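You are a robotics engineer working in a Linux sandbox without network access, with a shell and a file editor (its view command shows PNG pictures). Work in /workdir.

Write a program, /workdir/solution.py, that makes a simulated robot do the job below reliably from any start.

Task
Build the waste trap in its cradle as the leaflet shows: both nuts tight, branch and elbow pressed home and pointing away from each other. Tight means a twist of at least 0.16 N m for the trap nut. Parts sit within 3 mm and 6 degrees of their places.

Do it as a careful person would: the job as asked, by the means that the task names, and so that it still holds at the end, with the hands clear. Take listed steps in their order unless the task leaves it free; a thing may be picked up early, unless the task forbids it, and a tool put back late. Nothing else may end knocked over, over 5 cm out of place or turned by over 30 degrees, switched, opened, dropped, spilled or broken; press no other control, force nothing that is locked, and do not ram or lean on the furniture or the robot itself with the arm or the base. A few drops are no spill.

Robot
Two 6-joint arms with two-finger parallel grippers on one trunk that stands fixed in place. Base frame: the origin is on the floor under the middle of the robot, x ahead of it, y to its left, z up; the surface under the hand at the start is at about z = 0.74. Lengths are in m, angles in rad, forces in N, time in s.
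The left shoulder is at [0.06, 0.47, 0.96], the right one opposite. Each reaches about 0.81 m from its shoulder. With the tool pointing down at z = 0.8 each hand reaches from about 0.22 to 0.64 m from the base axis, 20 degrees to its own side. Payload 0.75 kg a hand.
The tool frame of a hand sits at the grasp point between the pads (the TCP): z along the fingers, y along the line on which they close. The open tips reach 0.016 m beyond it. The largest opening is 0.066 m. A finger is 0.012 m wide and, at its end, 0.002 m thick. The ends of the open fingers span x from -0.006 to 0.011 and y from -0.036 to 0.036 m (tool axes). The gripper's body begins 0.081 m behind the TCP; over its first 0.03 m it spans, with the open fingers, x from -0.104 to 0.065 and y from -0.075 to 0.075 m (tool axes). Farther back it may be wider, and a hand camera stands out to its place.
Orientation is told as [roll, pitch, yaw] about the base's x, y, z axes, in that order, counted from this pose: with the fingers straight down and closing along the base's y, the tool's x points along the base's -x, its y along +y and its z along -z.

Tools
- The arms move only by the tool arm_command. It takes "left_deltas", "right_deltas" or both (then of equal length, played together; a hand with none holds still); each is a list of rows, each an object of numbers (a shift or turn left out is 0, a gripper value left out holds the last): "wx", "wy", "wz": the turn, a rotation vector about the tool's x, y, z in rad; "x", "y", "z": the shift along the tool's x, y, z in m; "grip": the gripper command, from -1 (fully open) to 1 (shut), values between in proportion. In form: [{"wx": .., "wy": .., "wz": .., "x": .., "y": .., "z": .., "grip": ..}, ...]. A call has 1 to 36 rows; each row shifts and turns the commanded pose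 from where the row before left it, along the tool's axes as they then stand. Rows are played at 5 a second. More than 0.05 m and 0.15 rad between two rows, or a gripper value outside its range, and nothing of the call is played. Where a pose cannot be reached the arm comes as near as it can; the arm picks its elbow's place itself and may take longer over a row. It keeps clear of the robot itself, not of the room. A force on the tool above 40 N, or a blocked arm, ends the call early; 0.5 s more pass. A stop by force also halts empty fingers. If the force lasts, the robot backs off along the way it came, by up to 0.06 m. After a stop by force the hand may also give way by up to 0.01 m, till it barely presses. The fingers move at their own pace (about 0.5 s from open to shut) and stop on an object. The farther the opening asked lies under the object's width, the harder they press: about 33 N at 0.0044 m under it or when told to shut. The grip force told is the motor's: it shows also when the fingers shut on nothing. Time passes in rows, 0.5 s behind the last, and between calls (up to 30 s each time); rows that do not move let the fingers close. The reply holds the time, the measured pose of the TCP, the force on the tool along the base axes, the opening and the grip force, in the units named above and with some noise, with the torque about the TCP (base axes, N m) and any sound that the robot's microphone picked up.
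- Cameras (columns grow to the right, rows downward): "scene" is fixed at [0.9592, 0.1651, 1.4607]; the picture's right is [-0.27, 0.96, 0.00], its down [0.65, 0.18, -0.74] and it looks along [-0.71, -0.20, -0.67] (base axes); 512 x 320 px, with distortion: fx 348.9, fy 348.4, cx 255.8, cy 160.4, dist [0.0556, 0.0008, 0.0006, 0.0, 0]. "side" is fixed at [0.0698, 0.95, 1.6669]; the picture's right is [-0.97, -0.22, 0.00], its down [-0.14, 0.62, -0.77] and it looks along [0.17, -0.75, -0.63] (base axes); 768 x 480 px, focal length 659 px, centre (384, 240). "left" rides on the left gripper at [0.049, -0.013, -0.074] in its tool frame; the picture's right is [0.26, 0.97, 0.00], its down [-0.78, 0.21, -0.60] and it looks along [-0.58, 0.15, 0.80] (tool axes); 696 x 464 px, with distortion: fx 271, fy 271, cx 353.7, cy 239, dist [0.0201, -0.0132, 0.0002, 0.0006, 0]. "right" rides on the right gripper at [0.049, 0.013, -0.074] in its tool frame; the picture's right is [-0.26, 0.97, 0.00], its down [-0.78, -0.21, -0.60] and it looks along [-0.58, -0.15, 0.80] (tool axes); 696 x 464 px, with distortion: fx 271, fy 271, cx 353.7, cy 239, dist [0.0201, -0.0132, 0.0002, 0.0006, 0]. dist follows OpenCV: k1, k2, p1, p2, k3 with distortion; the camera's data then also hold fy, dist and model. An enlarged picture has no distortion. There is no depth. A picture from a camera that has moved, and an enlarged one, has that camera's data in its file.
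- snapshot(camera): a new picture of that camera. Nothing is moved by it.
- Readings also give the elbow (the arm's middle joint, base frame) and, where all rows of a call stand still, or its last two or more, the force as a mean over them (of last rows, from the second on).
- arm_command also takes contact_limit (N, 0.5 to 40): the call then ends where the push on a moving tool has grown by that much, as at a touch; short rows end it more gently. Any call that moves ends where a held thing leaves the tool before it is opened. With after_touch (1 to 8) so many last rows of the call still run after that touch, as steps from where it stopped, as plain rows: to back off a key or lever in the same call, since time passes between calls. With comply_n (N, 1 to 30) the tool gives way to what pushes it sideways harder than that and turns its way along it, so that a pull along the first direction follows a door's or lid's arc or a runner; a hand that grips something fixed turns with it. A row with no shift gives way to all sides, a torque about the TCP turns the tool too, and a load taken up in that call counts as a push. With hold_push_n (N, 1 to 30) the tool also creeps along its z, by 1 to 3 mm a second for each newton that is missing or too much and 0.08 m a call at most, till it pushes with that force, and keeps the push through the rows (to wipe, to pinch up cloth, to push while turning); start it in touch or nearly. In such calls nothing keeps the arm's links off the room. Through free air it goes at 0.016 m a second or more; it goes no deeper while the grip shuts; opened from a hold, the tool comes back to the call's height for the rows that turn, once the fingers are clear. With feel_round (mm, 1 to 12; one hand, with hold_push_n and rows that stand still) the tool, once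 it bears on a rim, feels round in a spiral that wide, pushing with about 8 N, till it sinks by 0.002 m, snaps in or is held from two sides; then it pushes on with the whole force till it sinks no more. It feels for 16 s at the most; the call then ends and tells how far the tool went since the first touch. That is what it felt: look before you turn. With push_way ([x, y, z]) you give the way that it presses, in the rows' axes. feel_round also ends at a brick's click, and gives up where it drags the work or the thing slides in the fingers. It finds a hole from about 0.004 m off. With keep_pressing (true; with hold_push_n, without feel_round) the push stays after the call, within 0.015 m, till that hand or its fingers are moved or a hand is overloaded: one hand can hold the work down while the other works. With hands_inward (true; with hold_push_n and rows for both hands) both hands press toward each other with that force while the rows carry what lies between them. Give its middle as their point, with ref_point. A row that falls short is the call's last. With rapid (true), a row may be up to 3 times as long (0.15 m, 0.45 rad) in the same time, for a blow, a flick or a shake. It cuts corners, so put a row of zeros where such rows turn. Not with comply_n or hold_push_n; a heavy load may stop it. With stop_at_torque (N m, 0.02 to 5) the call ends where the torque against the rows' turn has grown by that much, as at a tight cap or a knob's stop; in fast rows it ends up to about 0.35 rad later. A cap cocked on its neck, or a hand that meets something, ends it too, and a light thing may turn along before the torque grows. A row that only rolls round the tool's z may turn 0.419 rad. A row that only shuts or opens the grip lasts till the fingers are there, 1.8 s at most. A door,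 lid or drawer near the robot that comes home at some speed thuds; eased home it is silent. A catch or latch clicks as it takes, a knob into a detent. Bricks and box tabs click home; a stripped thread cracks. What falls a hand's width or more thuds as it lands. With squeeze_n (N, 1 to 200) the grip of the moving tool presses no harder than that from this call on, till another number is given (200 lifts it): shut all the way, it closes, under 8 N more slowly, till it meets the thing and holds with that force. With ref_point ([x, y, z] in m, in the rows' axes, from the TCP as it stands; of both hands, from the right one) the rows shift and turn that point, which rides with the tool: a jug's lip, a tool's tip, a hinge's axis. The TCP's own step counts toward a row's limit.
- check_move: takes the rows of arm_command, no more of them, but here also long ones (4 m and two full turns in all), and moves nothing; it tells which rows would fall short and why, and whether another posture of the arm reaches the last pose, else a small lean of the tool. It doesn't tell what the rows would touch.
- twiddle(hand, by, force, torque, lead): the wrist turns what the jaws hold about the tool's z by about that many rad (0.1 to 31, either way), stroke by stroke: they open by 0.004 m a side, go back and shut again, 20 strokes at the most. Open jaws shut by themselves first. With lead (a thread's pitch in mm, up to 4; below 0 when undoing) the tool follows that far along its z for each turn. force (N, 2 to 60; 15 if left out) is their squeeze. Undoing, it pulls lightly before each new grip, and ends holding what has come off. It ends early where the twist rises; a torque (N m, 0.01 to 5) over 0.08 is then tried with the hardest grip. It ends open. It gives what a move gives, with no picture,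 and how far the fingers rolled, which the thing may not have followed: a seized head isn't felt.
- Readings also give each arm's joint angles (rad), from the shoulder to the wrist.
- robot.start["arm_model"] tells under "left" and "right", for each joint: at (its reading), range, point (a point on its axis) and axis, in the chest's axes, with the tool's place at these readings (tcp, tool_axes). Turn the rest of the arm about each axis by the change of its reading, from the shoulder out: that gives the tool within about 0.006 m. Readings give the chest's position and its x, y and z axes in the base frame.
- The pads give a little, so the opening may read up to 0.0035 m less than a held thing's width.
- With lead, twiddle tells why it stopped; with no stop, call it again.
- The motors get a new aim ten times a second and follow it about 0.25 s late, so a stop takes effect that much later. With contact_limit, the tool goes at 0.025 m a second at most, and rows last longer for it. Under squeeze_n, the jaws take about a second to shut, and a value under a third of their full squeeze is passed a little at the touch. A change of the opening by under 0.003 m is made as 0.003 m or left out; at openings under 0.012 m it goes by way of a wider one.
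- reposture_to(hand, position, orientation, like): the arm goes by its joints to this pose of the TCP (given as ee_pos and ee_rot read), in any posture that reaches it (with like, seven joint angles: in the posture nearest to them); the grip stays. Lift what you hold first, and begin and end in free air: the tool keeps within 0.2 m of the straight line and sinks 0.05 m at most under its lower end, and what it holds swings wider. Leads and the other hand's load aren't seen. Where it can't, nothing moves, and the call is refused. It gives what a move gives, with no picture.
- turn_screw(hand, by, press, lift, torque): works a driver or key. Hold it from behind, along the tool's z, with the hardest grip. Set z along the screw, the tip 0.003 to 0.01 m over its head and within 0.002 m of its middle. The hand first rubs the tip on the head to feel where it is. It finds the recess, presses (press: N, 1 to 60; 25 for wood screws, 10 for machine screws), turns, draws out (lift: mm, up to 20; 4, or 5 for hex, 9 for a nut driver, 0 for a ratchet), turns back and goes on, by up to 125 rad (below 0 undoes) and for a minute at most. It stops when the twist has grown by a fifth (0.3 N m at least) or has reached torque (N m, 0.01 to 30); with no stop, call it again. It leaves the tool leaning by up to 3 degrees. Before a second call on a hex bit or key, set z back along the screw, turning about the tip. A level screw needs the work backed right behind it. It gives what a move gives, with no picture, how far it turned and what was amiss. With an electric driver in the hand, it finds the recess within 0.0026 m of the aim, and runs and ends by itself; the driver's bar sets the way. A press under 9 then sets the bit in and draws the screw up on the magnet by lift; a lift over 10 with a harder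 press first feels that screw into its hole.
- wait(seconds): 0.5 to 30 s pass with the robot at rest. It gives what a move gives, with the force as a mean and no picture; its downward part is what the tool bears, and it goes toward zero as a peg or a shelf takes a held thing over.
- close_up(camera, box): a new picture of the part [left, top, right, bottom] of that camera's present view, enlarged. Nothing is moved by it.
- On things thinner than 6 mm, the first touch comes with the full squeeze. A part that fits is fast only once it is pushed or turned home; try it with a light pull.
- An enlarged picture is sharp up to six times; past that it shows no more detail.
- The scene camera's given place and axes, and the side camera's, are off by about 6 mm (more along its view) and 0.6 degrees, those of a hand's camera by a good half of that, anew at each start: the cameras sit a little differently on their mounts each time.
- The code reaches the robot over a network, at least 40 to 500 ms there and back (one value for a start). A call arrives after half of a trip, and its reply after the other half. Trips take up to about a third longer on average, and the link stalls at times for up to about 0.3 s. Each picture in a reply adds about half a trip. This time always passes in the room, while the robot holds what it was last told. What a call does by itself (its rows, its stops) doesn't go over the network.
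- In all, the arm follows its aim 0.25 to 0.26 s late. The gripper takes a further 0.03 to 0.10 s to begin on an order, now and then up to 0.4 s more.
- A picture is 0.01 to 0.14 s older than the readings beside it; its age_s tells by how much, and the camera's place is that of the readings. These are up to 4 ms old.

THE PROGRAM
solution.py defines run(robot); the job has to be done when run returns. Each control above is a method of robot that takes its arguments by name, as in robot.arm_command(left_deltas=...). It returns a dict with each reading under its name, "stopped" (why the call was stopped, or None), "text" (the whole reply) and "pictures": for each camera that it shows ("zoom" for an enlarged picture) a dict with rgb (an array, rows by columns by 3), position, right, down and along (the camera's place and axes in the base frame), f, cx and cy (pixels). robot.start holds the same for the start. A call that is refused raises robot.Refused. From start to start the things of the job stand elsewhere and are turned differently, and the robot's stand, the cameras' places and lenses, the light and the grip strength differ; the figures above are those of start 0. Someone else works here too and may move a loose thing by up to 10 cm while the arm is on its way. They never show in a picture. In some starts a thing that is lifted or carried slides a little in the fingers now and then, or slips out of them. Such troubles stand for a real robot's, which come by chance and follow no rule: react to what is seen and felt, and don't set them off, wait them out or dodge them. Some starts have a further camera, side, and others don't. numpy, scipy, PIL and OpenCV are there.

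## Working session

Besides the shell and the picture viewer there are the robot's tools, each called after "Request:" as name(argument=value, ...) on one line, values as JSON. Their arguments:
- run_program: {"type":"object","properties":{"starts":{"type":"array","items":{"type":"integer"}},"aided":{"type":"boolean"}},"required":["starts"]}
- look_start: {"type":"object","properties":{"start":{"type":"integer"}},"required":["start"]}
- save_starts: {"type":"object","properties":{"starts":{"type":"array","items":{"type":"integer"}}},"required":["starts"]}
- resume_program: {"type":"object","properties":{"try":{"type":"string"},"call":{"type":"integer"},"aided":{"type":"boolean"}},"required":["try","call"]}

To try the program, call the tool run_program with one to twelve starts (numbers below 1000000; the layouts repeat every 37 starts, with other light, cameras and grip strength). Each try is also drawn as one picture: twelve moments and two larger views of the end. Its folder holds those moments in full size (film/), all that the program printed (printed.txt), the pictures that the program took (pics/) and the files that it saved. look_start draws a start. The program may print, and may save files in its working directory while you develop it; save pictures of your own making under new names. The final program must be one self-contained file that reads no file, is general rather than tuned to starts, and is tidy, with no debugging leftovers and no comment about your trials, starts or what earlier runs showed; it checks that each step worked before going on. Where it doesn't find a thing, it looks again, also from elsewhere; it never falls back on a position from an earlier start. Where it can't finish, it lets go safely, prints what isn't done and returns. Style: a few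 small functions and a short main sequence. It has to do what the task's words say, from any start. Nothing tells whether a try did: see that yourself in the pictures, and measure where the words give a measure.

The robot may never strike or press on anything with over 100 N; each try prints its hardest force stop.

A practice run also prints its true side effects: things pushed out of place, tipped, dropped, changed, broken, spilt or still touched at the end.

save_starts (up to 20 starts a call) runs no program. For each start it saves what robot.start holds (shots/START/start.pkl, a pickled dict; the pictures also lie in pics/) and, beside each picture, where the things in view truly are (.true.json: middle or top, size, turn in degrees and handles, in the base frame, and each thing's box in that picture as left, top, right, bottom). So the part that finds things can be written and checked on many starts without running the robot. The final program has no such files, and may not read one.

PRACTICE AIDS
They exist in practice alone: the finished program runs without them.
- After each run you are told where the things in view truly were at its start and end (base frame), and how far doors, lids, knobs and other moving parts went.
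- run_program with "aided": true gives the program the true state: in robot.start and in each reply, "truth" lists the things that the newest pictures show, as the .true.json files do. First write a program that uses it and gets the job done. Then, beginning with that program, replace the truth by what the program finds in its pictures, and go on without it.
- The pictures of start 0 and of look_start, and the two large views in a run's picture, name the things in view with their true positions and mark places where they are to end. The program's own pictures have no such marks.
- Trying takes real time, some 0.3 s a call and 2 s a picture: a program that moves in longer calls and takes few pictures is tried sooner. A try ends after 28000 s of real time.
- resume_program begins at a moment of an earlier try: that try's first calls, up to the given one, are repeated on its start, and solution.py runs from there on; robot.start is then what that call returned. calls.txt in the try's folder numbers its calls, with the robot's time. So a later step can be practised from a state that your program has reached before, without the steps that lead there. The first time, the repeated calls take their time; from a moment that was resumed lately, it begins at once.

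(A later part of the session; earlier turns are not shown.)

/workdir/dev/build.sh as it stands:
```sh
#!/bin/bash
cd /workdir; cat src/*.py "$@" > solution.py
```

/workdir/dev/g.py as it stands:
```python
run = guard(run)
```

```bash
cd /workdir; grep -l Traceback runs/04[4-9]*/log.txt runs/050*/log.txt; echo ---; for f in runs/04[456]_*/log.txt runs/050*/log.txt; do grep -n "left the tool\|slipped out" $f | cut -c1-170 | sed "s|^|$(basename $(dirname $f)) |"; done; echo; for f in runs/046_*/log.txt runs/050*/log.txt; do grep -h "TROUBLE" $f | sed "s|^|$(basename $(dirname $f)) |"; done
```

```text
runs/048_start143/log.txt
runs/049_start143/log.txt
---
044_start46 224:JUMP [-0.6  -1.19  1.71 -0.02  1.02 -2.18] [-0.6  -1.3   1.59 -0.02  1.27 -2.18] stopped (left hand): the held thing left the tool; the commanded pose is now the meas
044_start47 983:JUMP [-0.37 -1.34  1.67  0.46  1.35  1.02] [-0.37 -1.41  1.6   0.43  1.48  1.08] stopped (left hand): the held thing left the tool; the commanded pose is now the meas
045_start101 290:STOP stopped in row 3 (left hand): the held thing left the tool; the commanded pose is now the measured one ["left joints allow a turn about the tool's z of: [1.396, 
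045_start101 291:TROUBLE washer it has slipped out of the fingers
045_start88 640:STOP stopped in row 4 (right hand): the held thing left the tool; the commanded pose is now the measured one ["right joints allow a turn about the tool's z of: [3.316
045_start88 641:TROUBLE elbow it has slipped out of the fingers
045_start92 286:STOP stopped in row 2 (left hand): the held thing left the tool; the commanded pose is now the measured one ["left joints allow a turn about the tool's z of: [5.061, 
045_start92 287:TROUBLE washer it has slipped out of the fingers
050_start160 295:STOP stopped in row 4 (left hand): the held thing left the tool; the commanded pose is now the measured one ["left joints allow a turn about the tool's z of: [2.269, 
050_start160 296:TROUBLE washer it has slipped out of the fingers
050_start163 285:JUMP [ 0.61 -1.12  1.36  0.13  1.11 -0.67] [ 0.78 -0.69  0.72 -0.26  1.43  1.05] stopped (right hand): the held thing left the tool; the commanded pose is now the mea

046_start129 TROUBLE elbow the hand met something
046_start133 TROUBLE nut it is no longer where it was
046_start133 TROUBLE nut it does not find its seat
046_start139 TROUBLE washer it is pinched too deep to go over the pipe
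046_start143 TROUBLE elbow it is nowhere to be seen
046_start143 TROUBLE elbow it is nowhere to be seen
046_start143 TROUBLE elbow it is nowhere to be seen
046_start143 TROUBLE elbow it is nowhere to be seen
046_start144 TROUBLE nut the fingers do not get to their place
050_start148 TROUBLE washer it is pinched too deep to go over the pipe
050_start155 TROUBLE elbow the trap is not to be seen under it
050_start160 TROUBLE washer it has slipped out of the fingers
050_start163 TROUBLE washer the right arm is stopped on its way
050_start163 TROUBLE washer it is nowhere to be seen
050_start163 TROUBLE washer it is nowhere to be seen
050_start171 TROUBLE washer it is pinched too deep to go over the pipe
050_start184 TROUBLE nut the right arm is stopped on its way
```

```bash
cd /workdir; grep -A14 Traceback runs/048_start143/log.txt runs/049_start143/log.txt | cut -c1-200; sed -n 280,310p runs/050_start160/log.txt | cut -c1-220;  sed -n 275,292p runs/045_start101/log.txt | cut -c1-220; sed -n 272,290p runs/045_start92/log.txt | cut -c1-220;
```

```text
runs/048_start143/log.txt:Traceback (most recent call last):
runs/048_start143/log.txt-  File "solution.py", line 1811, in run
runs/048_start143/log.txt-    try: f(robot)
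runs/048_start143/log.txt-         ~^^^^^^^
runs/048_start143/log.txt-  File "solution.py", line 1829, in run
runs/048_start143/log.txt-    on_seat(bench, shape, seat)
runs/048_start143/log.txt-    ~~~~~~~^^^^^^^^^^^^^^^^^^^^
runs/048_start143/log.txt-  File "solution.py", line 1595, in on_seat
runs/048_start143/log.txt-    raise Trouble("the trap is no longer where it was")
runs/048_start143/log.txt-<run_path>.Trouble: the trap is no longer where it was
runs/048_start143/log.txt-
--
runs/049_start143/log.txt:Traceback (most recent call last):
runs/049_start143/log.txt-  File "solution.py", line 1811, in run
runs/049_start143/log.txt-    try: f(robot)
runs/049_start143/log.txt-         ~^^^^^^^
runs/049_start143/log.txt-  File "solution.py", line 1832, in run
runs/049_start143/log.txt-    install(bench, shape, seat, finish)
runs/049_start143/log.txt-    ~~~~~~~^^^^^^^^^^^^^^^^^^^^^^^^^^^^
runs/049_start143/log.txt-  File "solution.py", line 1736, in install
runs/049_start143/log.txt-    bring(bench, shape, seat)
runs/049_start143/log.txt-    ~~~~~^^^^^^^^^^^^^^^^^^^^
runs/049_start143/log.txt-  File "solution.py", line 1545, in bring
runs/049_start143/log.txt-    thing = locate(bench, shape, apply(seat.base.at, seat.mouth), handy)
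runs/049_start143/log.txt-  File "solution.py", line 1062, in locate
runs/049_start143/log.txt-    raise Trouble("it is nowhere to be seen", tries=2)
runs/049_start143/log.txt-<run_path>.Trouble: it is nowhere to be seen
relook washer True 0.85 [1.72 2.52 2.46] [336.97 -45.12 771.58]
   # 237 relook
plan washer left cost 4.2 pitch 15 lean 15 [22.2  -0.   15.09] 1
plan washer left cost 4.2 pitch 15 lean 15 [22.2  -0.   15.09] 1
relook washer True 0.88 [-1.83 -0.21 -0.79] [335.14 -45.33 770.78]
   # 242 relook
relook washer True 0.94 [0.39 0.17 0.77] [335.53 -45.15 771.55]
   # 244 relook
relook washer True 0.91 [-0.25 -0.36  0.  ] [335.28 -45.51 771.55]
   # 246 relook
  miss [ 0.05 -2.21 -2.27]
relook washer True 0.89 [ 0.63  0.19 -0.27] [335.91 -45.33 771.28]
   # 248 relook
  miss [-1.3   0.87 -0.41]
shut t 350.2 tcp [359.25 -47.18 789.4 ] lead [ -5. -23.  -5.  -3.  -3.   2.] F [0.2, 2.6, -0.3] M [-0.1, -0.07, 0.03] gap 0.0025 33.1 
STOP stopped in row 4 (left hand): the held thing left the tool; the commanded pose is now the measured one ["left joints allow a turn about the tool's z of: [2.269, -3.665]", 'stopped in row 4 (left hand): the held thin
TROUBLE washer it has slipped out of the fingers
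clear [-0.86  2.4  -7.67]
FOLLOW 0.83 [-2.4   1.59 -0.16] [-0.48  0.32 -0.11]
   # 258 follow
SEAT washer 0.00 [0. 0.] short -1.0 [0. 0.] yaw 0.0 share 0.35
   # 259 seat
FOLLOW 0.80 [-0.68 -1.56 -0.79] [-0.27 -0.3  -0.07]
   # 262 follow
SEAT washer 0.00 [0. 0.] short -1.0 [0. 0.] yaw 0.0 share 0.37
   # 263 seat
FOLLOW 0.79 [-0.23  0.13  1.2 ] [-0.44  0.29 -0.09]
   # 266 follow
SEAT washer 0.00 [0. 0.] short -1.0 [0. 0.] yaw 0.0 share 0.35
   # 267 seat
   # 270 wide
relook nut True 0.84 [0.2  0.58 0.32] [421.06 252.17 775.77]
   # 260 relook
plan washer left cost 4.1 pitch 15 lean 15 [21.44 -5.75 15.09] 1
plan washer left cost 4.1 pitch 15 lean 15 [21.44 -5.75 15.09] 1
relook washer True 0.88 [ 0.15  1.52 -0.1 ] [336.68 252.22 774.61]
   # 263 relook
relook washer True 0.89 [0.35 0.31 0.01] [337.03 252.53 774.62]
   # 265 relook
relook washer True 0.91 [ 0.96 -0.12  0.4 ] [337.99 252.41 775.02]
   # 267 relook
  miss [ 0.28 -1.44 -3.15]
relook washer True 0.91 [-0.81 -0.37  0.4 ] [337.18 252.04 775.42]
   # 269 relook
  miss [-0.26 -0.31  0.36]
shut t 441.4 tcp [357.29 243.28 791.63] lead [ -0. -22.  -1.  -3.   4.   1.] F [3.8, -2.9, -0.1] M [-0.02, -0.27, 0.02] gap 0.0015 33.2 
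STOP stopped in row 3 (left hand): the held thing left the tool; the commanded pose is now the measured one ["left joints allow a turn about the tool's z of: [1.396, -4.538]", 'stopped in row 3 (left hand): the held thin
TROUBLE washer it has slipped out of the fingers
clear [1.02 0.41 1.26]
   # 218 sight
lower [0.19 1.44 4.41] [ -3.  -4.   6.   3. -10.  -1.] tip 0.0
  load 0.95 gap 0.0016 [ 0.05  0.04 -0.01] [ 0.49 -0.31]
  base 0.86 [-0.45 -1.19 -0.58] [ 0.11 -0.25]
   # 220 sight
lower [0.41 0.19 2.75] [ -4. -21.   8.   3. -10.  -2.] tip 0.0
  load 0.94 gap 0.0016 [-0.28 -0.16 -0.78] [-2.01 -1.63]
  base 0.86 [ 0.06 -1.12 -0.31] [ 0.12 -0.18]
   # 222 sight
lower [-0.31 -0.75 -1.69] [ -3. -20.   6.   3.  -5.  -1.] tip 2.6
  load 0.94 gap 0.0016 [0.36 0.15 0.97] [ 1.58 -1.03]
  base 0.92 [-1.57 -1.83 -0.55] [-0.01 -0.19]
   # 224 sight
lower [-0.51 -0.24 -1.1 ] [  8. -20. -14.  -6.   6.  10.] tip 2.3
STOP stopped in row 2 (left hand): the held thing left the tool; the commanded pose is now the measured one ["left joints allow a turn about the tool's z of: [5.061, -0.873]", 'stopped in row 2 (left hand): the held thin
TROUBLE washer it has slipped out of the fingers
clear [ 0.25  0.21 -2.56]
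FOLLOW 0.76 [-0.54  0.72  0.6 ] [-0.06 -0.07  0.11]
   # 232 follow
```

```bash
cd /workdir; grep -n "== state" runs/050_start171/log.txt; awk '/== state.*washer/{n++} n>=2' runs/050_start171/log.txt | grep -n "stroke\|swing\|SEAT\|TROUBLE\|== state\|plan\|carry" | cut -c1-210 | head -70
```

```text
65:== state 98 calibrated
128:== state 140 long
175:== state 174 short
298:== state 275 washer
348:== state 309 washer
779:== state 637 nut
953:== state 776 nut
1053:== state 872 branch
1133:== state 945 elbow
1:== state 309 washer
2:plan nut right cost 1.3 pitch 37 lean 38 [ 0.  0. 15.] 1
3:plan nut left cost 1.5 pitch 52 lean 52 [ 0.  0. 15.] -1
6:plan nut left cost 1.6 pitch 52 lean 52 [ 0.  0. 15.] 1
7:plan nut left cost 1.6 pitch 52 lean 52 [ 0.  0. 15.] 1
20:carry 0 0.2857274112037859 1 lean 52 yaw 75
83:SEAT nut 0.86 [-0.48 -2.83] short 10.5 [-0.18 -0.06] yaw 76.0 share 0.54
85:swing nut left -29 of -240 pitch 45 1.0 [ 0.  0. 15.]
95:stroke 5/6 h -1.2 firm 0 t 513.0 tcp [556.23 -47.86 881.55] lead [  4.   3. -23.  -5.  12.   3.] F [-19.1, 16.3, 2.8] M [-0.06, -0.24, 0.13] gap 0.0548 12.4 
104:stroke 5/6 h -1.0 firm 0 t 522.5 tcp [556.83 -47.65 882.24] lead [  1.   3. -32.   0.  16.  -4.] F [-14.9, 11.4, 0.8] M [-0.11, -0.27, 0.12] gap 0.0548 12.4 
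110:stroke 5/6 h -1.5 firm 0 t 530.8 tcp [557.58 -48.85 882.1 ] lead [  1.  -4. -13.   0.   3.  -2.] F [-18.7, 15.8, 1.8] M [-0.12, -0.3, 0.11] gap 0.0539 16.1 
119:stroke 5/6 h -1.5 firm 0 t 540.6 tcp [557.79 -47.73 883.84] lead [  0.   1. -19.  -0.   8.  -2.] F [-18.5, 16.0, 1.5] M [-0.09, -0.26, 0.15] gap 0.0547 12.5 
125:stroke 5/6 h -2.3 firm 0 t 549.0 tcp [556.78 -46.86 880.65] lead [  0.   7. -27.   8.  17.  -7.] F [-14.1, 11.9, 2.4] M [-0.07, -0.22, 0.14] gap 0.055 12.3 
137:stroke 5/6 h -2.1 firm 0 t 559.8 tcp [557.65 -48.86 883.26] lead [ -0.  -1. -11.   3.   3.  -4.] F [-18.0, 14.9, 1.9] M [-0.12, -0.3, 0.14] gap 0.0546 12.3 
146:stroke 5/6 h -2.4 firm 0 t 569.0 tcp [557.22 -48.54 881.17] lead [  1.  -4. -14.  -1.   3.   2.] F [-19.3, 17.3, 1.5] M [-0.09, -0.28, 0.15] gap 0.0542 12.4 
152:stroke 5/6 h -3.1 firm 0 t 577.0 tcp [557.7  -48.36 880.09] lead [  1.   0. -21.   2.  11.   0.] F [-17.5, 15.0, 2.7] M [-0.06, -0.2, 0.14] gap 0.0548 11.9 
164:stroke 5/6 h -3.7 firm 0 t 588.0 tcp [557.11 -48.85 881.12] lead [  2.   0. -17.  -3.   8.   2.] F [-18.3, 15.2, 2.7] M [-0.11, -0.28, 0.17] gap 0.0548 13.2 
176:stroke 5/6 h -3.5 firm 0 t 598.5 tcp [558.14 -47.95 879.4 ] lead [  0.   1. -15.   1.   8.   2.] F [-17.6, 15.3, 3.7] M [-0.14, -0.28, 0.17] gap 0.054 12.0 
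188:stroke 5/6 h -3.2 firm 0 t 609.5 tcp [558.39 -48.38 879.73] lead [-1. -4. -3.  7. -1. -6.] F [-18.2, 15.4, 4.3] M [-0.11, -0.31, 0.15] gap 0.0546 12.1 
209:stroke 5/6 h -3.7 firm 0 t 624.9 tcp [558.3  -48.13 880.46] lead [  2.   3. -22.   4.  15.  -1.] F [-18.9, 15.3, 3.3] M [-0.06, -0.2, 0.1] gap 0.0548 12.4 
218:stroke 5/6 h -4.2 firm 0 t 634.5 tcp [558.86 -49.08 882.  ] lead [ -0.  -5. -10.   4.   4.  -4.] F [-19.0, 16.3, 1.5] M [-0.16, -0.25, 0.13] gap 0.0545 12.7 
224:stroke 5/6 h -4.1 firm 0 t 642.4 tcp [558.27 -49.1  879.83] lead [ 3. -8. -2. -3. -6.  6.] F [-20.5, 16.9, 1.5] M [-0.16, -0.32, 0.15] gap 0.0542 12.7 
239:stroke 5/6 h -4.3 firm 0 t 654.7 tcp [557.62 -48.17 877.2 ] lead [  1.   3. -24.   6.  14.  -5.] F [-19.5, 15.6, 3.2] M [-0.08, -0.34, 0.11] gap 0.0548 12.5 
248:stroke 5/6 h -4.3 firm 0 t 664.2 tcp [557.9  -47.86 880.06] lead [  1.  -4. -12.   1.   5.  -2.] F [-14.9, 14.8, 1.1] M [-0.1, -0.3, 0.16] gap 0.0547 12.3 
254:stroke 5/6 h -5.5 firm 0 t 672.9 tcp [557.21 -47.12 877.33] lead [  1.  -4. -10.  -0.   1.   4.] F [-18.2, 16.5, 0.9] M [-0.11, -0.27, 0.13] gap 0.054 12.7 
263:stroke 5/6 h -5.3 firm 0 t 683.6 tcp [556.42 -48.38 879.04] lead [  1.  -9. -14.   4.   2.  -5.] F [-18.9, 17.5, -0.6] M [-0.31, -0.23, 0.09] gap 0.0544 16.5 
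272:stroke 5/6 h -4.6 firm 0 t 693.0 tcp [558.22 -49.01 882.17] lead [  1.   3. -23.  -0.  15.   0.] F [-19.4, 16.0, 1.5] M [-0.08, -0.27, 0.14] gap 0.055 12.1 
278:stroke 5/6 h -5.6 firm 0 t 701.7 tcp [556.8  -48.83 878.31] lead [  3.  -4. -15.  -1.   4.   1.] F [-18.2, 16.3, 2.9] M [-0.02, -0.11, 0.06] gap 0.0546 12.4 
284:stroke 5/6 h -5.9 firm 0 t 709.4 tcp [556.38 -48.33 876.42] lead [  1.  -8. -10.   8.   1.  -7.] F [-19.0, 16.5, 1.1] M [-0.05, -0.29, 0.14] gap 0.0541 12.5 
293:stroke 5/6 h -6.6 firm 0 t 719.0 tcp [557.26 -48.63 878.8 ] lead [  3.  -0. -26.   4.  15.  -3.] F [-20.5, 17.6, 0.4] M [-0.13, -0.29, 0.14] gap 0.0547 12.6 
299:stroke 5/6 h -5.8 firm 0 t 727.8 tcp [557.08 -48.45 878.2 ] lead [  2. -11.  -1.   2.  -6.   1.] F [-15.8, 12.9, 1.6] M [-0.13, -0.25, 0.09] gap 0.0548 15.9 
305:stroke 5/6 h -7.1 firm 0 t 736.5 tcp [557.22 -47.06 877.43] lead [  2.  -3. -20.   2.   6.  -2.] F [-17.7, 15.9, -0.3] M [-0.19, -0.41, 0.14] gap 0.0544 12.5 
311:stroke 5/6 h -7.4 firm 0 t 745.2 tcp [555.47 -46.26 876.33] lead [  2.   2. -27.  -1.  13.  -1.] F [-17.8, 15.8, 1.4] M [-0.15, -0.3, 0.12] gap 0.0545 12.5 
320:stroke 5/6 h -7.8 firm 0 t 754.6 tcp [557.64 -49.33 881.09] lead [  1.  -0. -20.   1.  12.  -4.] F [-19.9, 16.1, 1.5] M [-0.13, -0.26, 0.15] gap 0.055 12.6 
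326:stroke 5/6 h -7.6 firm 0 t 762.8 tcp [557.92 -49.27 878.35] lead [ -0.  -4. -11.   5.  -1.  -9.] F [-13.5, 11.0, 1.9] M [-0.06, -0.32, 0.16] gap 0.0546 16.2 
332:stroke 5/6 h -7.3 firm 0 t 770.6 tcp [557.88 -48.64 875.91] lead [  1.  -1. -16.   5.   1.  -4.] F [-19.1, 16.9, 2.6] M [-0.07, -0.23, 0.12] gap 0.054 12.2 
341:stroke 5/6 h -7.2 firm 0 t 780.5 tcp [558.36 -48.47 879.89] lead [ 1. -2. -7. -3.  3.  5.] F [-18.0, 16.0, 2.5] M [-0.13, -0.23, 0.13] gap 0.0548 12.9 
347:stroke 5/6 h -7.9 firm 0 t 789.4 tcp [557.89 -47.3  873.72] lead [  1.  -5. -12.   4.   4.  -2.] F [-19.1, 16.5, 1.8] M [-0.17, -0.34, 0.16] gap 0.055 12.3 
356:stroke 5/6 h -7.1 firm 0 t 798.6 tcp [556.57 -47.54 876.31] lead [  3.   5. -27.  -2.  16.   3.] F [-13.8, 11.4, 1.8] M [-0.09, -0.3, 0.13] gap 0.0546 12.9 
368:stroke 5/6 h -8.1 firm 0 t 810.0 tcp [557.36 -46.81 873.82] lead [  1.   2. -14.   2.   9.  -5.] F [-12.8, 10.4, 3.3] M [-0.03, -0.25, 0.11] gap 0.0542 12.2 
377:stroke 5/6 h -8.6 firm 0 t 819.5 tcp [557.98 -47.25 874.97] lead [  2.   3. -20.   5.  15. -14.] F [-18.1, 13.5, 3.6] M [0.02, -0.4, 0.11] gap 0.0547 12.2 
386:stroke 5/6 h -8.8 firm 0 t 829.2 tcp [557.47 -47.37 875.55] lead [  3.   0. -22.  -3.  16.   0.] F [-15.3, 12.3, 3.0] M [-0.08, -0.32, 0.14] gap 0.0548 12.3 
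392:stroke 5/6 h -8.2 firm 0 t 837.3 tcp [556.19 -46.29 871.42] lead [  2.  -0. -19.   4.  10.  -9.] F [-18.1, 14.8, 3.1] M [-0.11, -0.3, 0.11] gap 0.0542 12.6 
401:stroke 5/6 h -10.1 firm 0 t 846.7 tcp [558.19 -48.19 876.14] lead [ 1. -8. -4. -4. -0.  4.] F [-17.8, 15.7, 1.5] M [-0.16, -0.38, 0.15] gap 0.0546 12.6 
407:stroke 5/6 h -9.7 firm 0 t 854.6 tcp [557.29 -46.74 872.67] lead [  0.  -1. -10.   8.   6.  -6.] F [-16.0, 12.2, 2.9] M [-0.06, -0.35, 0.32] gap 0.0548 13.1 
417:stroke 3/6 h -10.2 firm 1 t 863.6 tcp [557.82 -47.73 877.05] lead [  0. -29.  -5.   1. -10.   1.] F [-2.4, 2.2, -0.3] M [-0.27, -0.15, -0.04] gap 0.0548 13.2 stopped in row 4 (left hand): the torque grew by
430:stroke 0/6 h -9.8 firm 2 t 873.3 tcp [554.08 -47.9  870.31] lead [  0. -29.  -8.  -3.   2.   8.] F [-18.3, 22.2, -0.3] M [-0.12, -0.23, -0.39] gap 0.0541 14.5 stopped in row 2 (left hand): the torque grew b
432:== state 637 nut
433:plan nut right cost 0.9 pitch 15 lean 15 [ 0.  0. 15.] 1
436:plan nut right cost 1.0 pitch 15 lean 15 [ 0.  0. 15.] 1
437:plan nut right cost 1.0 pitch 15 lean 15 [ 0.  0. 15.] 1
450:carry 0 0.13477245386109452 1 lean 14 yaw 60
489:SEAT nut 0.83 [ 0.19 -0.86] short 10.0 [-0.32  0.19] yaw 89.7 share 0.46
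491:swing nut right -106 of -240 pitch 30 -1.1 [ 0.  0. 15.]
503:stroke 16/17 h 0.1 firm 0 t 949.4 tcp [ 559.23 -138.98  879.59] lead [ -3.  -7. -11.  -3.  -1.   0.] F [-14.5, -10.9, 0.8] M [0.29, -0.08, 0.12] gap 0.0548 12.4 
511:stroke 16/17 h -1.7 firm 0 t 964.1 tcp [ 559.56 -139.09  879.48] lead [ -2.  -7.  -9. -11.  -7.   9.] F [-10.8, -7.4, 4.4] M [0.01, 0.13, 0.01] gap 0.0546 12.6 
519:stroke 16/17 h -1.2 firm 0 t 979.7 tcp [ 558.04 -138.06  879.88] lead [ -3.  -5. -10.  -3.  -0.   7.] F [-13.1, -11.2, 2.3] M [0.2, -0.16, 0.16] gap 0.0541 12.6 
527:stroke 16/17 h -3.0 firm 0 t 995.5 tcp [ 557.77 -138.24  879.35] lead [ -0.  -3.  -5. -12.  -9.  14.] F [-11.8, -8.2, 4.7] M [-0.02, 0.11, 0.0] gap 0.0547 12.5 
538:stroke 16/17 h -4.8 firm 0 t 1013.0 tcp [ 557.46 -138.57  882.37] lead [ -2.  -4. -12.   0.   4.   7.] F [-13.5, -11.7, 2.1] M [0.06, -0.23, 0.21] gap 0.055 13.0 
546:stroke 16/17 h -5.3 firm 0 t 1027.5 tcp [ 557.22 -138.28  880.26] lead [ -0.  -3. -16.  -4.   6.   9.] F [-14.6, -11.9, 0.6] M [0.2, -0.06, 0.16] gap 0.0542 12.5 
557:stroke 16/17 h -5.8 firm 0 t 1044.6 tcp [ 559.02 -139.72  878.32] lead [ -1.  -7. -10.  -1.   1.   8.] F [-13.4, -10.8, 0.2] M [0.18, -0.1, 0.14] gap 0.0545 12.2 
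565:stroke 16/17 h -6.6 firm 0 t 1059.3 tcp [ 560.57 -138.86  878.33] lead [ -3.  -9. -12.  -1.   2.   4.] F [-14.7, -11.2, 0.1] M [0.15, -0.05, 0.14] gap 0.055 12.5 
576:stroke 16/17 h -8.0 firm 0 t 1077.0 tcp [ 557.89 -139.83  876.3 ] lead [  1.  -7. -17.  -7.   7.   7.] F [-10.2, -8.0, 0.1] M [0.14, -0.06, 0.16] gap 0.0542 16.1 
584:stroke 16/17 h -8.6 firm 0 t 1092.3 tcp [ 558.07 -138.24  878.2 ] lead [ -1.  -4. -16. -10.   5.  14.] F [-15.3, -12.4, -0.2] M [0.19, -0.1, 0.21] gap 0.0546 12.5 
597:stroke 6/17 h -8.4 firm 1 t 1107.2 tcp [ 560.63 -135.51  876.22] lead [  1. -21.  -5.   2.  -1.   1.] F [-11.1, -6.1, -2.9] M [0.02, -0.38, -0.12] gap 0.0539 14.3 stopped in row 7 (right hand): the torque g
604:stroke 3/7 h -9.2 firm 2 t 1116.2 tcp [ 559.73 -136.45  877.77] lead [ -1. -24.  -4.   5.  -3.  -1.] F [-18.4, -7.6, -1.9] M [0.02, -0.27, -0.47] gap 0.054 15.2 stopped in row 4 (right hand): the torque gre
606:== state 776 nut
607:plan branch left cost 6.1 pitch -52 lean 43 [ 0.  0. 57.] 1
610:plan branch left cost 6.0 pitch -52 lean 43 [ 0.  0. 57.] 1
611:plan branch left cost 6.0 pitch -52 lean 43 [ 0.  0. 57.] 1
```

```bash
cd /workdir; dev/build.sh dev/rec.py dev/g.py; diff -r src dev/src_050 && echo same; python3 -c "import ast;ast.parse(open('solution.py').read())"
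```

```text
same
```

Request:
run_program(starts=[187,190,191,193,194,196,198,199,202,204,205,206])

```text
start 187: the program ran to its end; ended at 1192 s after 748 calls; force stops 0; side effects: none; picture: runs/051_start187/film.png
truly, at the start (base frame, m): long pipe middle [0.219, 0.097, 0.81], turned -103.0 degrees; sealing washer middle [0.29, 0.0, 0.771], turned -90.0 degrees; short pipe middle [0.379, -0.488, 0.794], turned -12.0 degrees; sealing washer middle [0.29, -0.3, 0.771], turned -90.0 degrees; trap nut middle [0.273, 0.215, 0.763], turned 51.0 degrees; appliance branch middle [0.4, 0.185, 0.777], turned 170.0 degrees; trap nut middle [0.509, -0.174, 0.769], turned 7.0 degrees; outlet elbow middle [0.597, -0.478, 0.762], turned 10.0 degrees; trap bend middle [0.4, -0.15, 0.811], turned -90.0 degrees; waste trap board middle [0.36, -0.15, 0.782], turned -90.0 degrees; leaflet middle [0.671, -0.111, 0.873], turned -95.0 degrees
truly, at the end (base frame, m): long pipe middle [0.4, -0.105, 0.885], turned -106.0 degrees; sealing washer middle [0.4, -0.105, 0.866], turned -124.0 degrees; short pipe middle [0.401, -0.194, 0.869], turned -18.0 degrees; sealing washer middle [0.4, -0.194, 0.866], turned -97.0 degrees; trap nut middle [0.401, -0.194, 0.863], turned 84.0 degrees; appliance branch middle [0.399, -0.088, 0.95], turned -89.0 degrees; trap nut middle [0.4, -0.104, 0.863], turned 133.0 degrees; outlet elbow middle [0.401, -0.204, 0.92], turned -90.0 degrees; trap bend middle [0.4, -0.149, 0.811], turned -90.0 degrees

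start 190: the program ran to its end; ended at 1636 s after 868 calls; force stops 0; side effects: none; picture: runs/051_start190/film.png
truly, at the start (base frame, m): long pipe middle [0.552, 0.021, 0.81], turned 103.0 degrees; sealing washer middle [0.34, 0.25, 0.771], turned -90.0 degrees; short pipe middle [0.367, -0.207, 0.794], turned -10.0 degrees; sealing washer middle [0.34, -0.05, 0.771], turned -90.0 degrees; trap nut middle [0.339, 0.322, 0.769], turned 69.0 degrees; appliance branch middle [0.545, 0.396, 0.777], turned 123.0 degrees; trap nut middle [0.282, -0.196, 0.769], turned 76.0 degrees; outlet elbow middle [0.518, -0.24, 0.782], turned 76.0 degrees; trap bend middle [0.45, 0.1, 0.811], turned -90.0 degrees; waste trap board middle [0.41, 0.1, 0.782], turned -90.0 degrees
truly, at the end (base frame, m): long pipe middle [0.45, 0.146, 0.885], turned 111.0 degrees; sealing washer middle [0.45, 0.145, 0.866], turned -92.0 degrees; short pipe middle [0.451, 0.056, 0.869], turned -45.0 degrees; sealing washer middle [0.45, 0.056, 0.866], turned -92.0 degrees; trap nut middle [0.45, 0.146, 0.863], turned 85.0 degrees; appliance branch middle [0.45, 0.162, 0.95], turned -89.0 degrees; trap nut middle [0.45, 0.056, 0.863], turned -62.0 degrees; outlet elbow middle [0.45, 0.046, 0.92], turned -91.0 degrees
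trouble elbow the trap is not to be seen under it

start 191: the program ran to its end; ended at 1075 s after 683 calls; force stops 0; side effects: none; picture: runs/051_start191/film.png
truly, at the start (base frame, m): long pipe middle [0.299, 0.248, 0.81], turned -66.0 degrees; sealing washer middle [0.34, 0.05, 0.771], turned -90.0 degrees; short pipe middle [0.256, -0.301, 0.794], turned 8.0 degrees; sealing washer middle [0.34, -0.25, 0.771], turned -90.0 degrees; trap nut middle [0.369, 0.134, 0.769], turned -79.0 degrees; appliance branch middle [0.519, 0.273, 0.77], turned -152.0 degrees; trap nut middle [0.326, -0.147, 0.769], turned 128.0 degrees; outlet elbow middle [0.379, -0.477, 0.762], turned -137.0 degrees; trap bend middle [0.45, -0.1, 0.811], turned -90.0 degrees; waste trap board middle [0.41, -0.1, 0.782], turned -90.0 degrees
truly, at the end (base frame, m): long pipe middle [0.45, -0.055, 0.885], turned -5.0 degrees; sealing washer middle [0.451, -0.055, 0.866], turned -29.0 degrees; short pipe middle [0.451, -0.145, 0.869], turned 3.0 degrees; sealing washer middle [0.451, -0.145, 0.866], turned -90.0 degrees; trap nut middle [0.451, -0.145, 0.863], turned -111.0 degrees; appliance branch middle [0.451, -0.039, 0.95], turned -90.0 degrees; trap nut middle [0.451, -0.055, 0.863], turned 78.0 degrees; outlet elbow middle [0.451, -0.155, 0.92], turned -90.0 degrees

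start 193: the program ran to its end; ended at 1138 s after 630 calls; force stops 0; side effects: none; picture: runs/051_start193/film.png
truly, at the start (base frame, m): long pipe middle [0.385, 0.34, 0.81], turned 143.0 degrees; sealing washer middle [0.34, 0.2, 0.771], turned -90.0 degrees; short pipe middle [0.316, 0.055, 0.794], turned -111.0 degrees; sealing washer middle [0.34, -0.1, 0.771], turned -90.0 degrees; trap nut middle [0.273, 0.288, 0.769], turned -136.0 degrees; appliance branch middle [0.532, 0.328, 0.777], turned 22.0 degrees; trap nut middle [0.265, -0.241, 0.769], turned -97.0 degrees; outlet elbow middle [0.467, -0.272, 0.781], turned 127.0 degrees; trap bend middle [0.45, 0.05, 0.811], turned -90.0 degrees; waste trap board middle [0.41, 0.05, 0.782], turned -90.0 degrees; leaflet middle [0.713, 0.062, 0.873], turned -90.0 degrees
truly, at the end (base frame, m): long pipe middle [0.45, 0.095, 0.885], turned 141.0 degrees; sealing washer middle [0.45, 0.096, 0.866], turned 6.0 degrees; short pipe middle [0.451, 0.006, 0.869], turned -155.0 degrees; sealing washer middle [0.45, 0.006, 0.866], turned -65.0 degrees; trap nut middle [0.45, 0.095, 0.863], turned -92.0 degrees; appliance branch middle [0.45, 0.112, 0.95], turned -89.0 degrees; trap nut middle [0.451, 0.005, 0.863], turned 164.0 degrees; outlet elbow middle [0.451, -0.005, 0.92], turned -87.0 degrees

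start 194: the program ran to its end; ended at 1284 s after 689 calls; force stops 0; side effects: none; picture: runs/051_start194/film.png
truly, at the start (base frame, m): long pipe middle [0.546, 0.224, 0.81], turned 142.0 degrees; sealing washer middle [0.34, 0.25, 0.771], turned -90.0 degrees; short pipe middle [0.33, 0.1, 0.794], turned 179.0 degrees; sealing washer middle [0.34, -0.05, 0.771], turned -90.0 degrees; trap nut middle [0.267, 0.267, 0.769], turned -16.0 degrees; appliance branch middle [0.602, 0.403, 0.768], turned -96.0 degrees; trap nut middle [0.494, -0.018, 0.769], turned 82.0 degrees; outlet elbow middle [0.269, 0.019, 0.782], turned -64.0 degrees; trap bend middle [0.45, 0.1, 0.811], turned -90.0 degrees; waste trap board middle [0.41, 0.1, 0.782], turned -90.0 degrees; leaflet middle [0.73, 0.107, 0.873], turned -84.0 degrees
truly, at the end (base frame, m): long pipe middle [0.45, 0.146, 0.885], turned 64.0 degrees; sealing washer middle [0.45, 0.145, 0.866], turned 18.0 degrees; short pipe middle [0.45, 0.056, 0.869], turned -134.0 degrees; sealing washer middle [0.45, 0.056, 0.866], turned -59.0 degrees; trap nut middle [0.45, 0.146, 0.863], turned 115.0 degrees; appliance branch middle [0.45, 0.162, 0.95], turned -91.0 degrees; trap nut middle [0.45, 0.056, 0.863], turned 29.0 degrees; outlet elbow middle [0.45, 0.046, 0.92], turned -92.0 degrees

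start 196: the program ran to its end; ended at 775 s after 422 calls; force stops 0; side effects: trap bend tipped; picture: runs/051_start196/film.png
truly, at the start (base frame, m): long pipe middle [0.211, 0.26, 0.81], turned 68.0 degrees; sealing washer middle [0.29, 0.25, 0.771], turned -90.0 degrees; short pipe middle [0.396, -0.127, 0.794], turned 76.0 degrees; sealing washer middle [0.29, -0.05, 0.771], turned -90.0 degrees; trap nut middle [0.341, 0.386, 0.769], turned -99.0 degrees; appliance branch middle [0.247, 0.089, 0.777], turned 127.0 degrees; trap nut middle [0.481, -0.161, 0.769], turned -135.0 degrees; outlet elbow middle [0.519, 0.093, 0.782], turned 100.0 degrees; trap bend middle [0.4, 0.1, 0.811], turned -90.0 degrees; waste trap board middle [0.36, 0.1, 0.782], turned -90.0 degrees; leaflet middle [0.688, 0.18, 0.873], turned -81.0 degrees
truly, at the end (base frame, m): long pipe middle [0.313, -0.061, 0.787], turned 97.0 degrees; sealing washer middle [0.332, -0.059, 0.786], turned -86.0 degrees; short pipe middle [0.34, -0.149, 0.785], turned -80.0 degrees; sealing washer middle [0.341, -0.148, 0.784], turned -77.0 degrees; trap nut middle [0.328, -0.059, 0.786], turned -82.0 degrees; appliance branch middle [0.247, 0.089, 0.778], turned 127.0 degrees; trap nut middle [0.481, -0.161, 0.769], turned -135.0 degrees; outlet elbow middle [0.519, 0.093, 0.782], turned 100.0 degrees
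trouble nut the trap is not to be seen under it
trouble nut the trap is no longer where it was
trouble nut the trap is no longer where it was
trouble nut the trap is no longer where it was
trouble nut the trap is no longer where it was
Not done: first nut (the trap is no longer where it was), second nut, branch, elbow

start 198: the program ran to its end; ended at 1082 s after 694 calls; force stops 0; side effects: none; picture: runs/051_start198/film.png
truly, at the start (base frame, m): long pipe middle [0.559, 0.125, 0.81], turned -28.0 degrees; sealing washer middle [0.34, 0.15, 0.771], turned -90.0 degrees; short pipe middle [0.361, -0.043, 0.794], turned -176.0 degrees; sealing washer middle [0.34, -0.15, 0.771], turned -90.0 degrees; trap nut middle [0.265, 0.245, 0.769], turned 97.0 degrees; appliance branch middle [0.506, 0.268, 0.782], turned -27.0 degrees; trap nut middle [0.304, -0.335, 0.769], turned -13.0 degrees; outlet elbow middle [0.359, -0.209, 0.782], turned -134.0 degrees; trap bend middle [0.45, 0.0, 0.811], turned -90.0 degrees; waste trap board middle [0.41, 0.0, 0.782], turned -90.0 degrees
truly, at the end (base frame, m): long pipe middle [0.45, 0.045, 0.885], turned -72.0 degrees; sealing washer middle [0.45, 0.045, 0.866], turned -68.0 degrees; short pipe middle [0.45, -0.044, 0.869], turned -69.0 degrees; sealing washer middle [0.45, -0.045, 0.866], turned 97.0 degrees; trap nut middle [0.45, 0.045, 0.863], turned -120.0 degrees; appliance branch middle [0.45, 0.062, 0.95], turned -91.0 degrees; trap nut middle [0.45, -0.045, 0.863], turned -140.0 degrees; outlet elbow middle [0.45, -0.055, 0.92], turned -91.0 degrees

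start 199: the program ran to its end; ended at 1093 s after 625 calls; force stops 0; side effects: none; picture: runs/051_start199/film.png
truly, at the start (base frame, m): long pipe middle [0.306, 0.357, 0.81], turned 170.0 degrees; sealing washer middle [0.29, 0.2, 0.771], turned -90.0 degrees; short pipe middle [0.484, 0.136, 0.794], turned 133.0 degrees; sealing washer middle [0.29, -0.1, 0.771], turned -90.0 degrees; trap nut middle [0.275, 0.067, 0.769], turned -83.0 degrees; appliance branch middle [0.487, 0.005, 0.777], turned -81.0 degrees; trap nut middle [0.383, -0.091, 0.769], turned -113.0 degrees; outlet elbow middle [0.444, -0.184, 0.781], turned -7.0 degrees; trap bend middle [0.4, 0.05, 0.811], turned -90.0 degrees; waste trap board middle [0.36, 0.05, 0.782], turned -90.0 degrees; leaflet middle [0.67, 0.155, 0.873], turned -83.0 degrees
truly, at the end (base frame, m): long pipe middle [0.399, 0.095, 0.885], turned 164.0 degrees; sealing washer middle [0.399, 0.095, 0.866], turned 72.0 degrees; short pipe middle [0.4, 0.006, 0.869], turned -159.0 degrees; sealing washer middle [0.399, 0.006, 0.866], turned -93.0 degrees; trap nut middle [0.399, 0.095, 0.863], turned 42.0 degrees; appliance branch middle [0.4, 0.112, 0.95], turned -92.0 degrees; trap nut middle [0.4, 0.005, 0.863], turned -115.0 degrees; outlet elbow middle [0.399, -0.005, 0.92], turned -91.0 degrees

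start 202: the program ran to its end; ended at 1520 s after 875 calls; force stops 0; side effects: none; picture: runs/051_start202/film.png
truly, at the start (base frame, m): long pipe middle [0.293, 0.28, 0.81], turned 135.0 degrees; sealing washer middle [0.29, 0.2, 0.771], turned -90.0 degrees; short pipe middle [0.356, -0.142, 0.794], turned -11.0 degrees; sealing washer middle [0.29, -0.1, 0.771], turned -90.0 degrees; trap nut middle [0.507, 0.041, 0.769], turned -10.0 degrees; appliance branch middle [0.472, 0.314, 0.777], turned -91.0 degrees; trap nut middle [0.225, -0.203, 0.769], turned 41.0 degrees; outlet elbow middle [0.298, 0.097, 0.782], turned -118.0 degrees; trap bend middle [0.4, 0.05, 0.811], turned -90.0 degrees; waste trap board middle [0.36, 0.05, 0.782], turned -90.0 degrees; leaflet middle [0.679, 0.002, 0.873], turned -83.0 degrees
truly, at the end (base frame, m): long pipe middle [0.4, 0.096, 0.885], turned 128.0 degrees; sealing washer middle [0.401, 0.096, 0.866], turned -89.0 degrees; short pipe middle [0.4, 0.006, 0.869], turned 45.0 degrees; sealing washer middle [0.4, 0.006, 0.866], turned 163.0 degrees; trap nut middle [0.4, 0.096, 0.863], turned -45.0 degrees; appliance branch middle [0.401, 0.112, 0.95], turned -92.0 degrees; trap nut middle [0.4, 0.006, 0.863], turned -74.0 degrees; outlet elbow middle [0.4, -0.004, 0.92], turned -86.0 degrees
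Not done: elbow (it does not stay in its place)

start 204: the program ran to its end; ended at 1714 s after 872 calls; force stops 0; side effects: none; picture: runs/051_start204/film.png
truly, at the start (base frame, m): long pipe middle [0.28, -0.011, 0.81], turned 69.0 degrees; sealing washer middle [0.29, 0.15, 0.771], turned -90.0 degrees; short pipe middle [0.209, -0.074, 0.794], turned -84.0 degrees; sealing washer middle [0.29, -0.15, 0.771], turned -90.0 degrees; trap nut middle [0.378, 0.312, 0.769], turned 31.0 degrees; appliance branch middle [0.477, 0.299, 0.777], turned 81.0 degrees; trap nut middle [0.235, -0.298, 0.769], turned 65.0 degrees; outlet elbow middle [0.524, -0.18, 0.782], turned 62.0 degrees; trap bend middle [0.4, 0.0, 0.811], turned -90.0 degrees; waste trap board middle [0.36, 0.0, 0.782], turned -90.0 degrees; leaflet middle [0.686, 0.047, 0.873], turned -90.0 degrees
truly, at the end (base frame, m): long pipe middle [0.4, 0.045, 0.885], turned -110.0 degrees; sealing washer middle [0.4, 0.045, 0.866], turned -89.0 degrees; short pipe middle [0.4, -0.044, 0.869], turned -43.0 degrees; sealing washer middle [0.401, -0.044, 0.866], turned -80.0 degrees; trap nut middle [0.4, 0.045, 0.863], turned 70.0 degrees; appliance branch middle [0.4, 0.062, 0.95], turned -90.0 degrees; trap nut middle [0.4, -0.045, 0.863], turned -33.0 degrees; outlet elbow middle [0.399, -0.055, 0.92], turned -93.0 degrees
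trouble short it is no longer where it was
trouble short something is in its way
trouble nut it looks different from each side
trouble nut the hand met something

start 205: the program ran to its end; ended at 1040 s after 632 calls; force stops 0; side effects: none; picture: runs/051_start205/film.png
truly, at the start (base frame, m): long pipe middle [0.212, 0.295, 0.81], turned -54.0 degrees; sealing washer middle [0.29, 0.15, 0.771], turned -90.0 degrees; short pipe middle [0.512, -0.159, 0.794], turned -175.0 degrees; sealing washer middle [0.29, -0.15, 0.771], turned -90.0 degrees; trap nut middle [0.403, 0.13, 0.769], turned 177.0 degrees; appliance branch middle [0.498, 0.283, 0.777], turned -28.0 degrees; trap nut middle [0.232, 0.008, 0.769], turned -142.0 degrees; outlet elbow middle [0.401, -0.151, 0.782], turned 61.0 degrees; trap bend middle [0.4, 0.0, 0.811], turned -90.0 degrees; waste trap board middle [0.36, 0.0, 0.782], turned -90.0 degrees; leaflet middle [0.695, 0.038, 0.873], turned -90.0 degrees
truly, at the end (base frame, m): long pipe middle [0.401, 0.046, 0.885], turned 21.0 degrees; sealing washer middle [0.401, 0.046, 0.866], turned -23.0 degrees; short pipe middle [0.401, -0.044, 0.869], turned -160.0 degrees; sealing washer middle [0.401, -0.044, 0.866], turned 40.0 degrees; trap nut middle [0.401, 0.046, 0.863], turned -176.0 degrees; appliance branch middle [0.401, 0.062, 0.95], turned -91.0 degrees; trap nut middle [0.401, -0.044, 0.863], turned 96.0 degrees; outlet elbow middle [0.401, -0.054, 0.92], turned -90.0 degrees

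start 206: the program ran to its end; ended at 1461 s after 689 calls; force stops 0; side effects: none; picture: runs/051_start206/film.png
truly, at the start (base frame, m): long pipe middle [0.433, -0.063, 0.81], turned -87.0 degrees; sealing washer middle [0.29, 0.2, 0.771], turned -90.0 degrees; short pipe middle [0.486, -0.239, 0.794], turned -90.0 degrees; sealing washer middle [0.29, -0.1, 0.771], turned -90.0 degrees; trap nut middle [0.228, 0.043, 0.769], turned 98.0 degrees; appliance branch middle [0.496, 0.345, 0.777], turned 12.0 degrees; trap nut middle [0.344, -0.166, 0.769], turned -177.0 degrees; outlet elbow middle [0.228, -0.291, 0.78], turned -73.0 degrees; trap bend middle [0.4, 0.05, 0.811], turned -90.0 degrees; waste trap board middle [0.36, 0.05, 0.782], turned -90.0 degrees; leaflet middle [0.679, -0.001, 0.873], turned -90.0 degrees
truly, at the end (base frame, m): long pipe middle [0.399, 0.096, 0.885], turned -138.0 degrees; sealing washer middle [0.4, 0.096, 0.866], turned 162.0 degrees; short pipe middle [0.4, 0.006, 0.869], turned -111.0 degrees; sealing washer middle [0.4, 0.006, 0.866], turned -168.0 degrees; trap nut middle [0.4, 0.096, 0.863], turned -4.0 degrees; appliance branch middle [0.4, 0.112, 0.95], turned -90.0 degrees; trap nut middle [0.4, 0.006, 0.863], turned -161.0 degrees; outlet elbow middle [0.399, -0.004, 0.92], turned -92.0 degrees
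```

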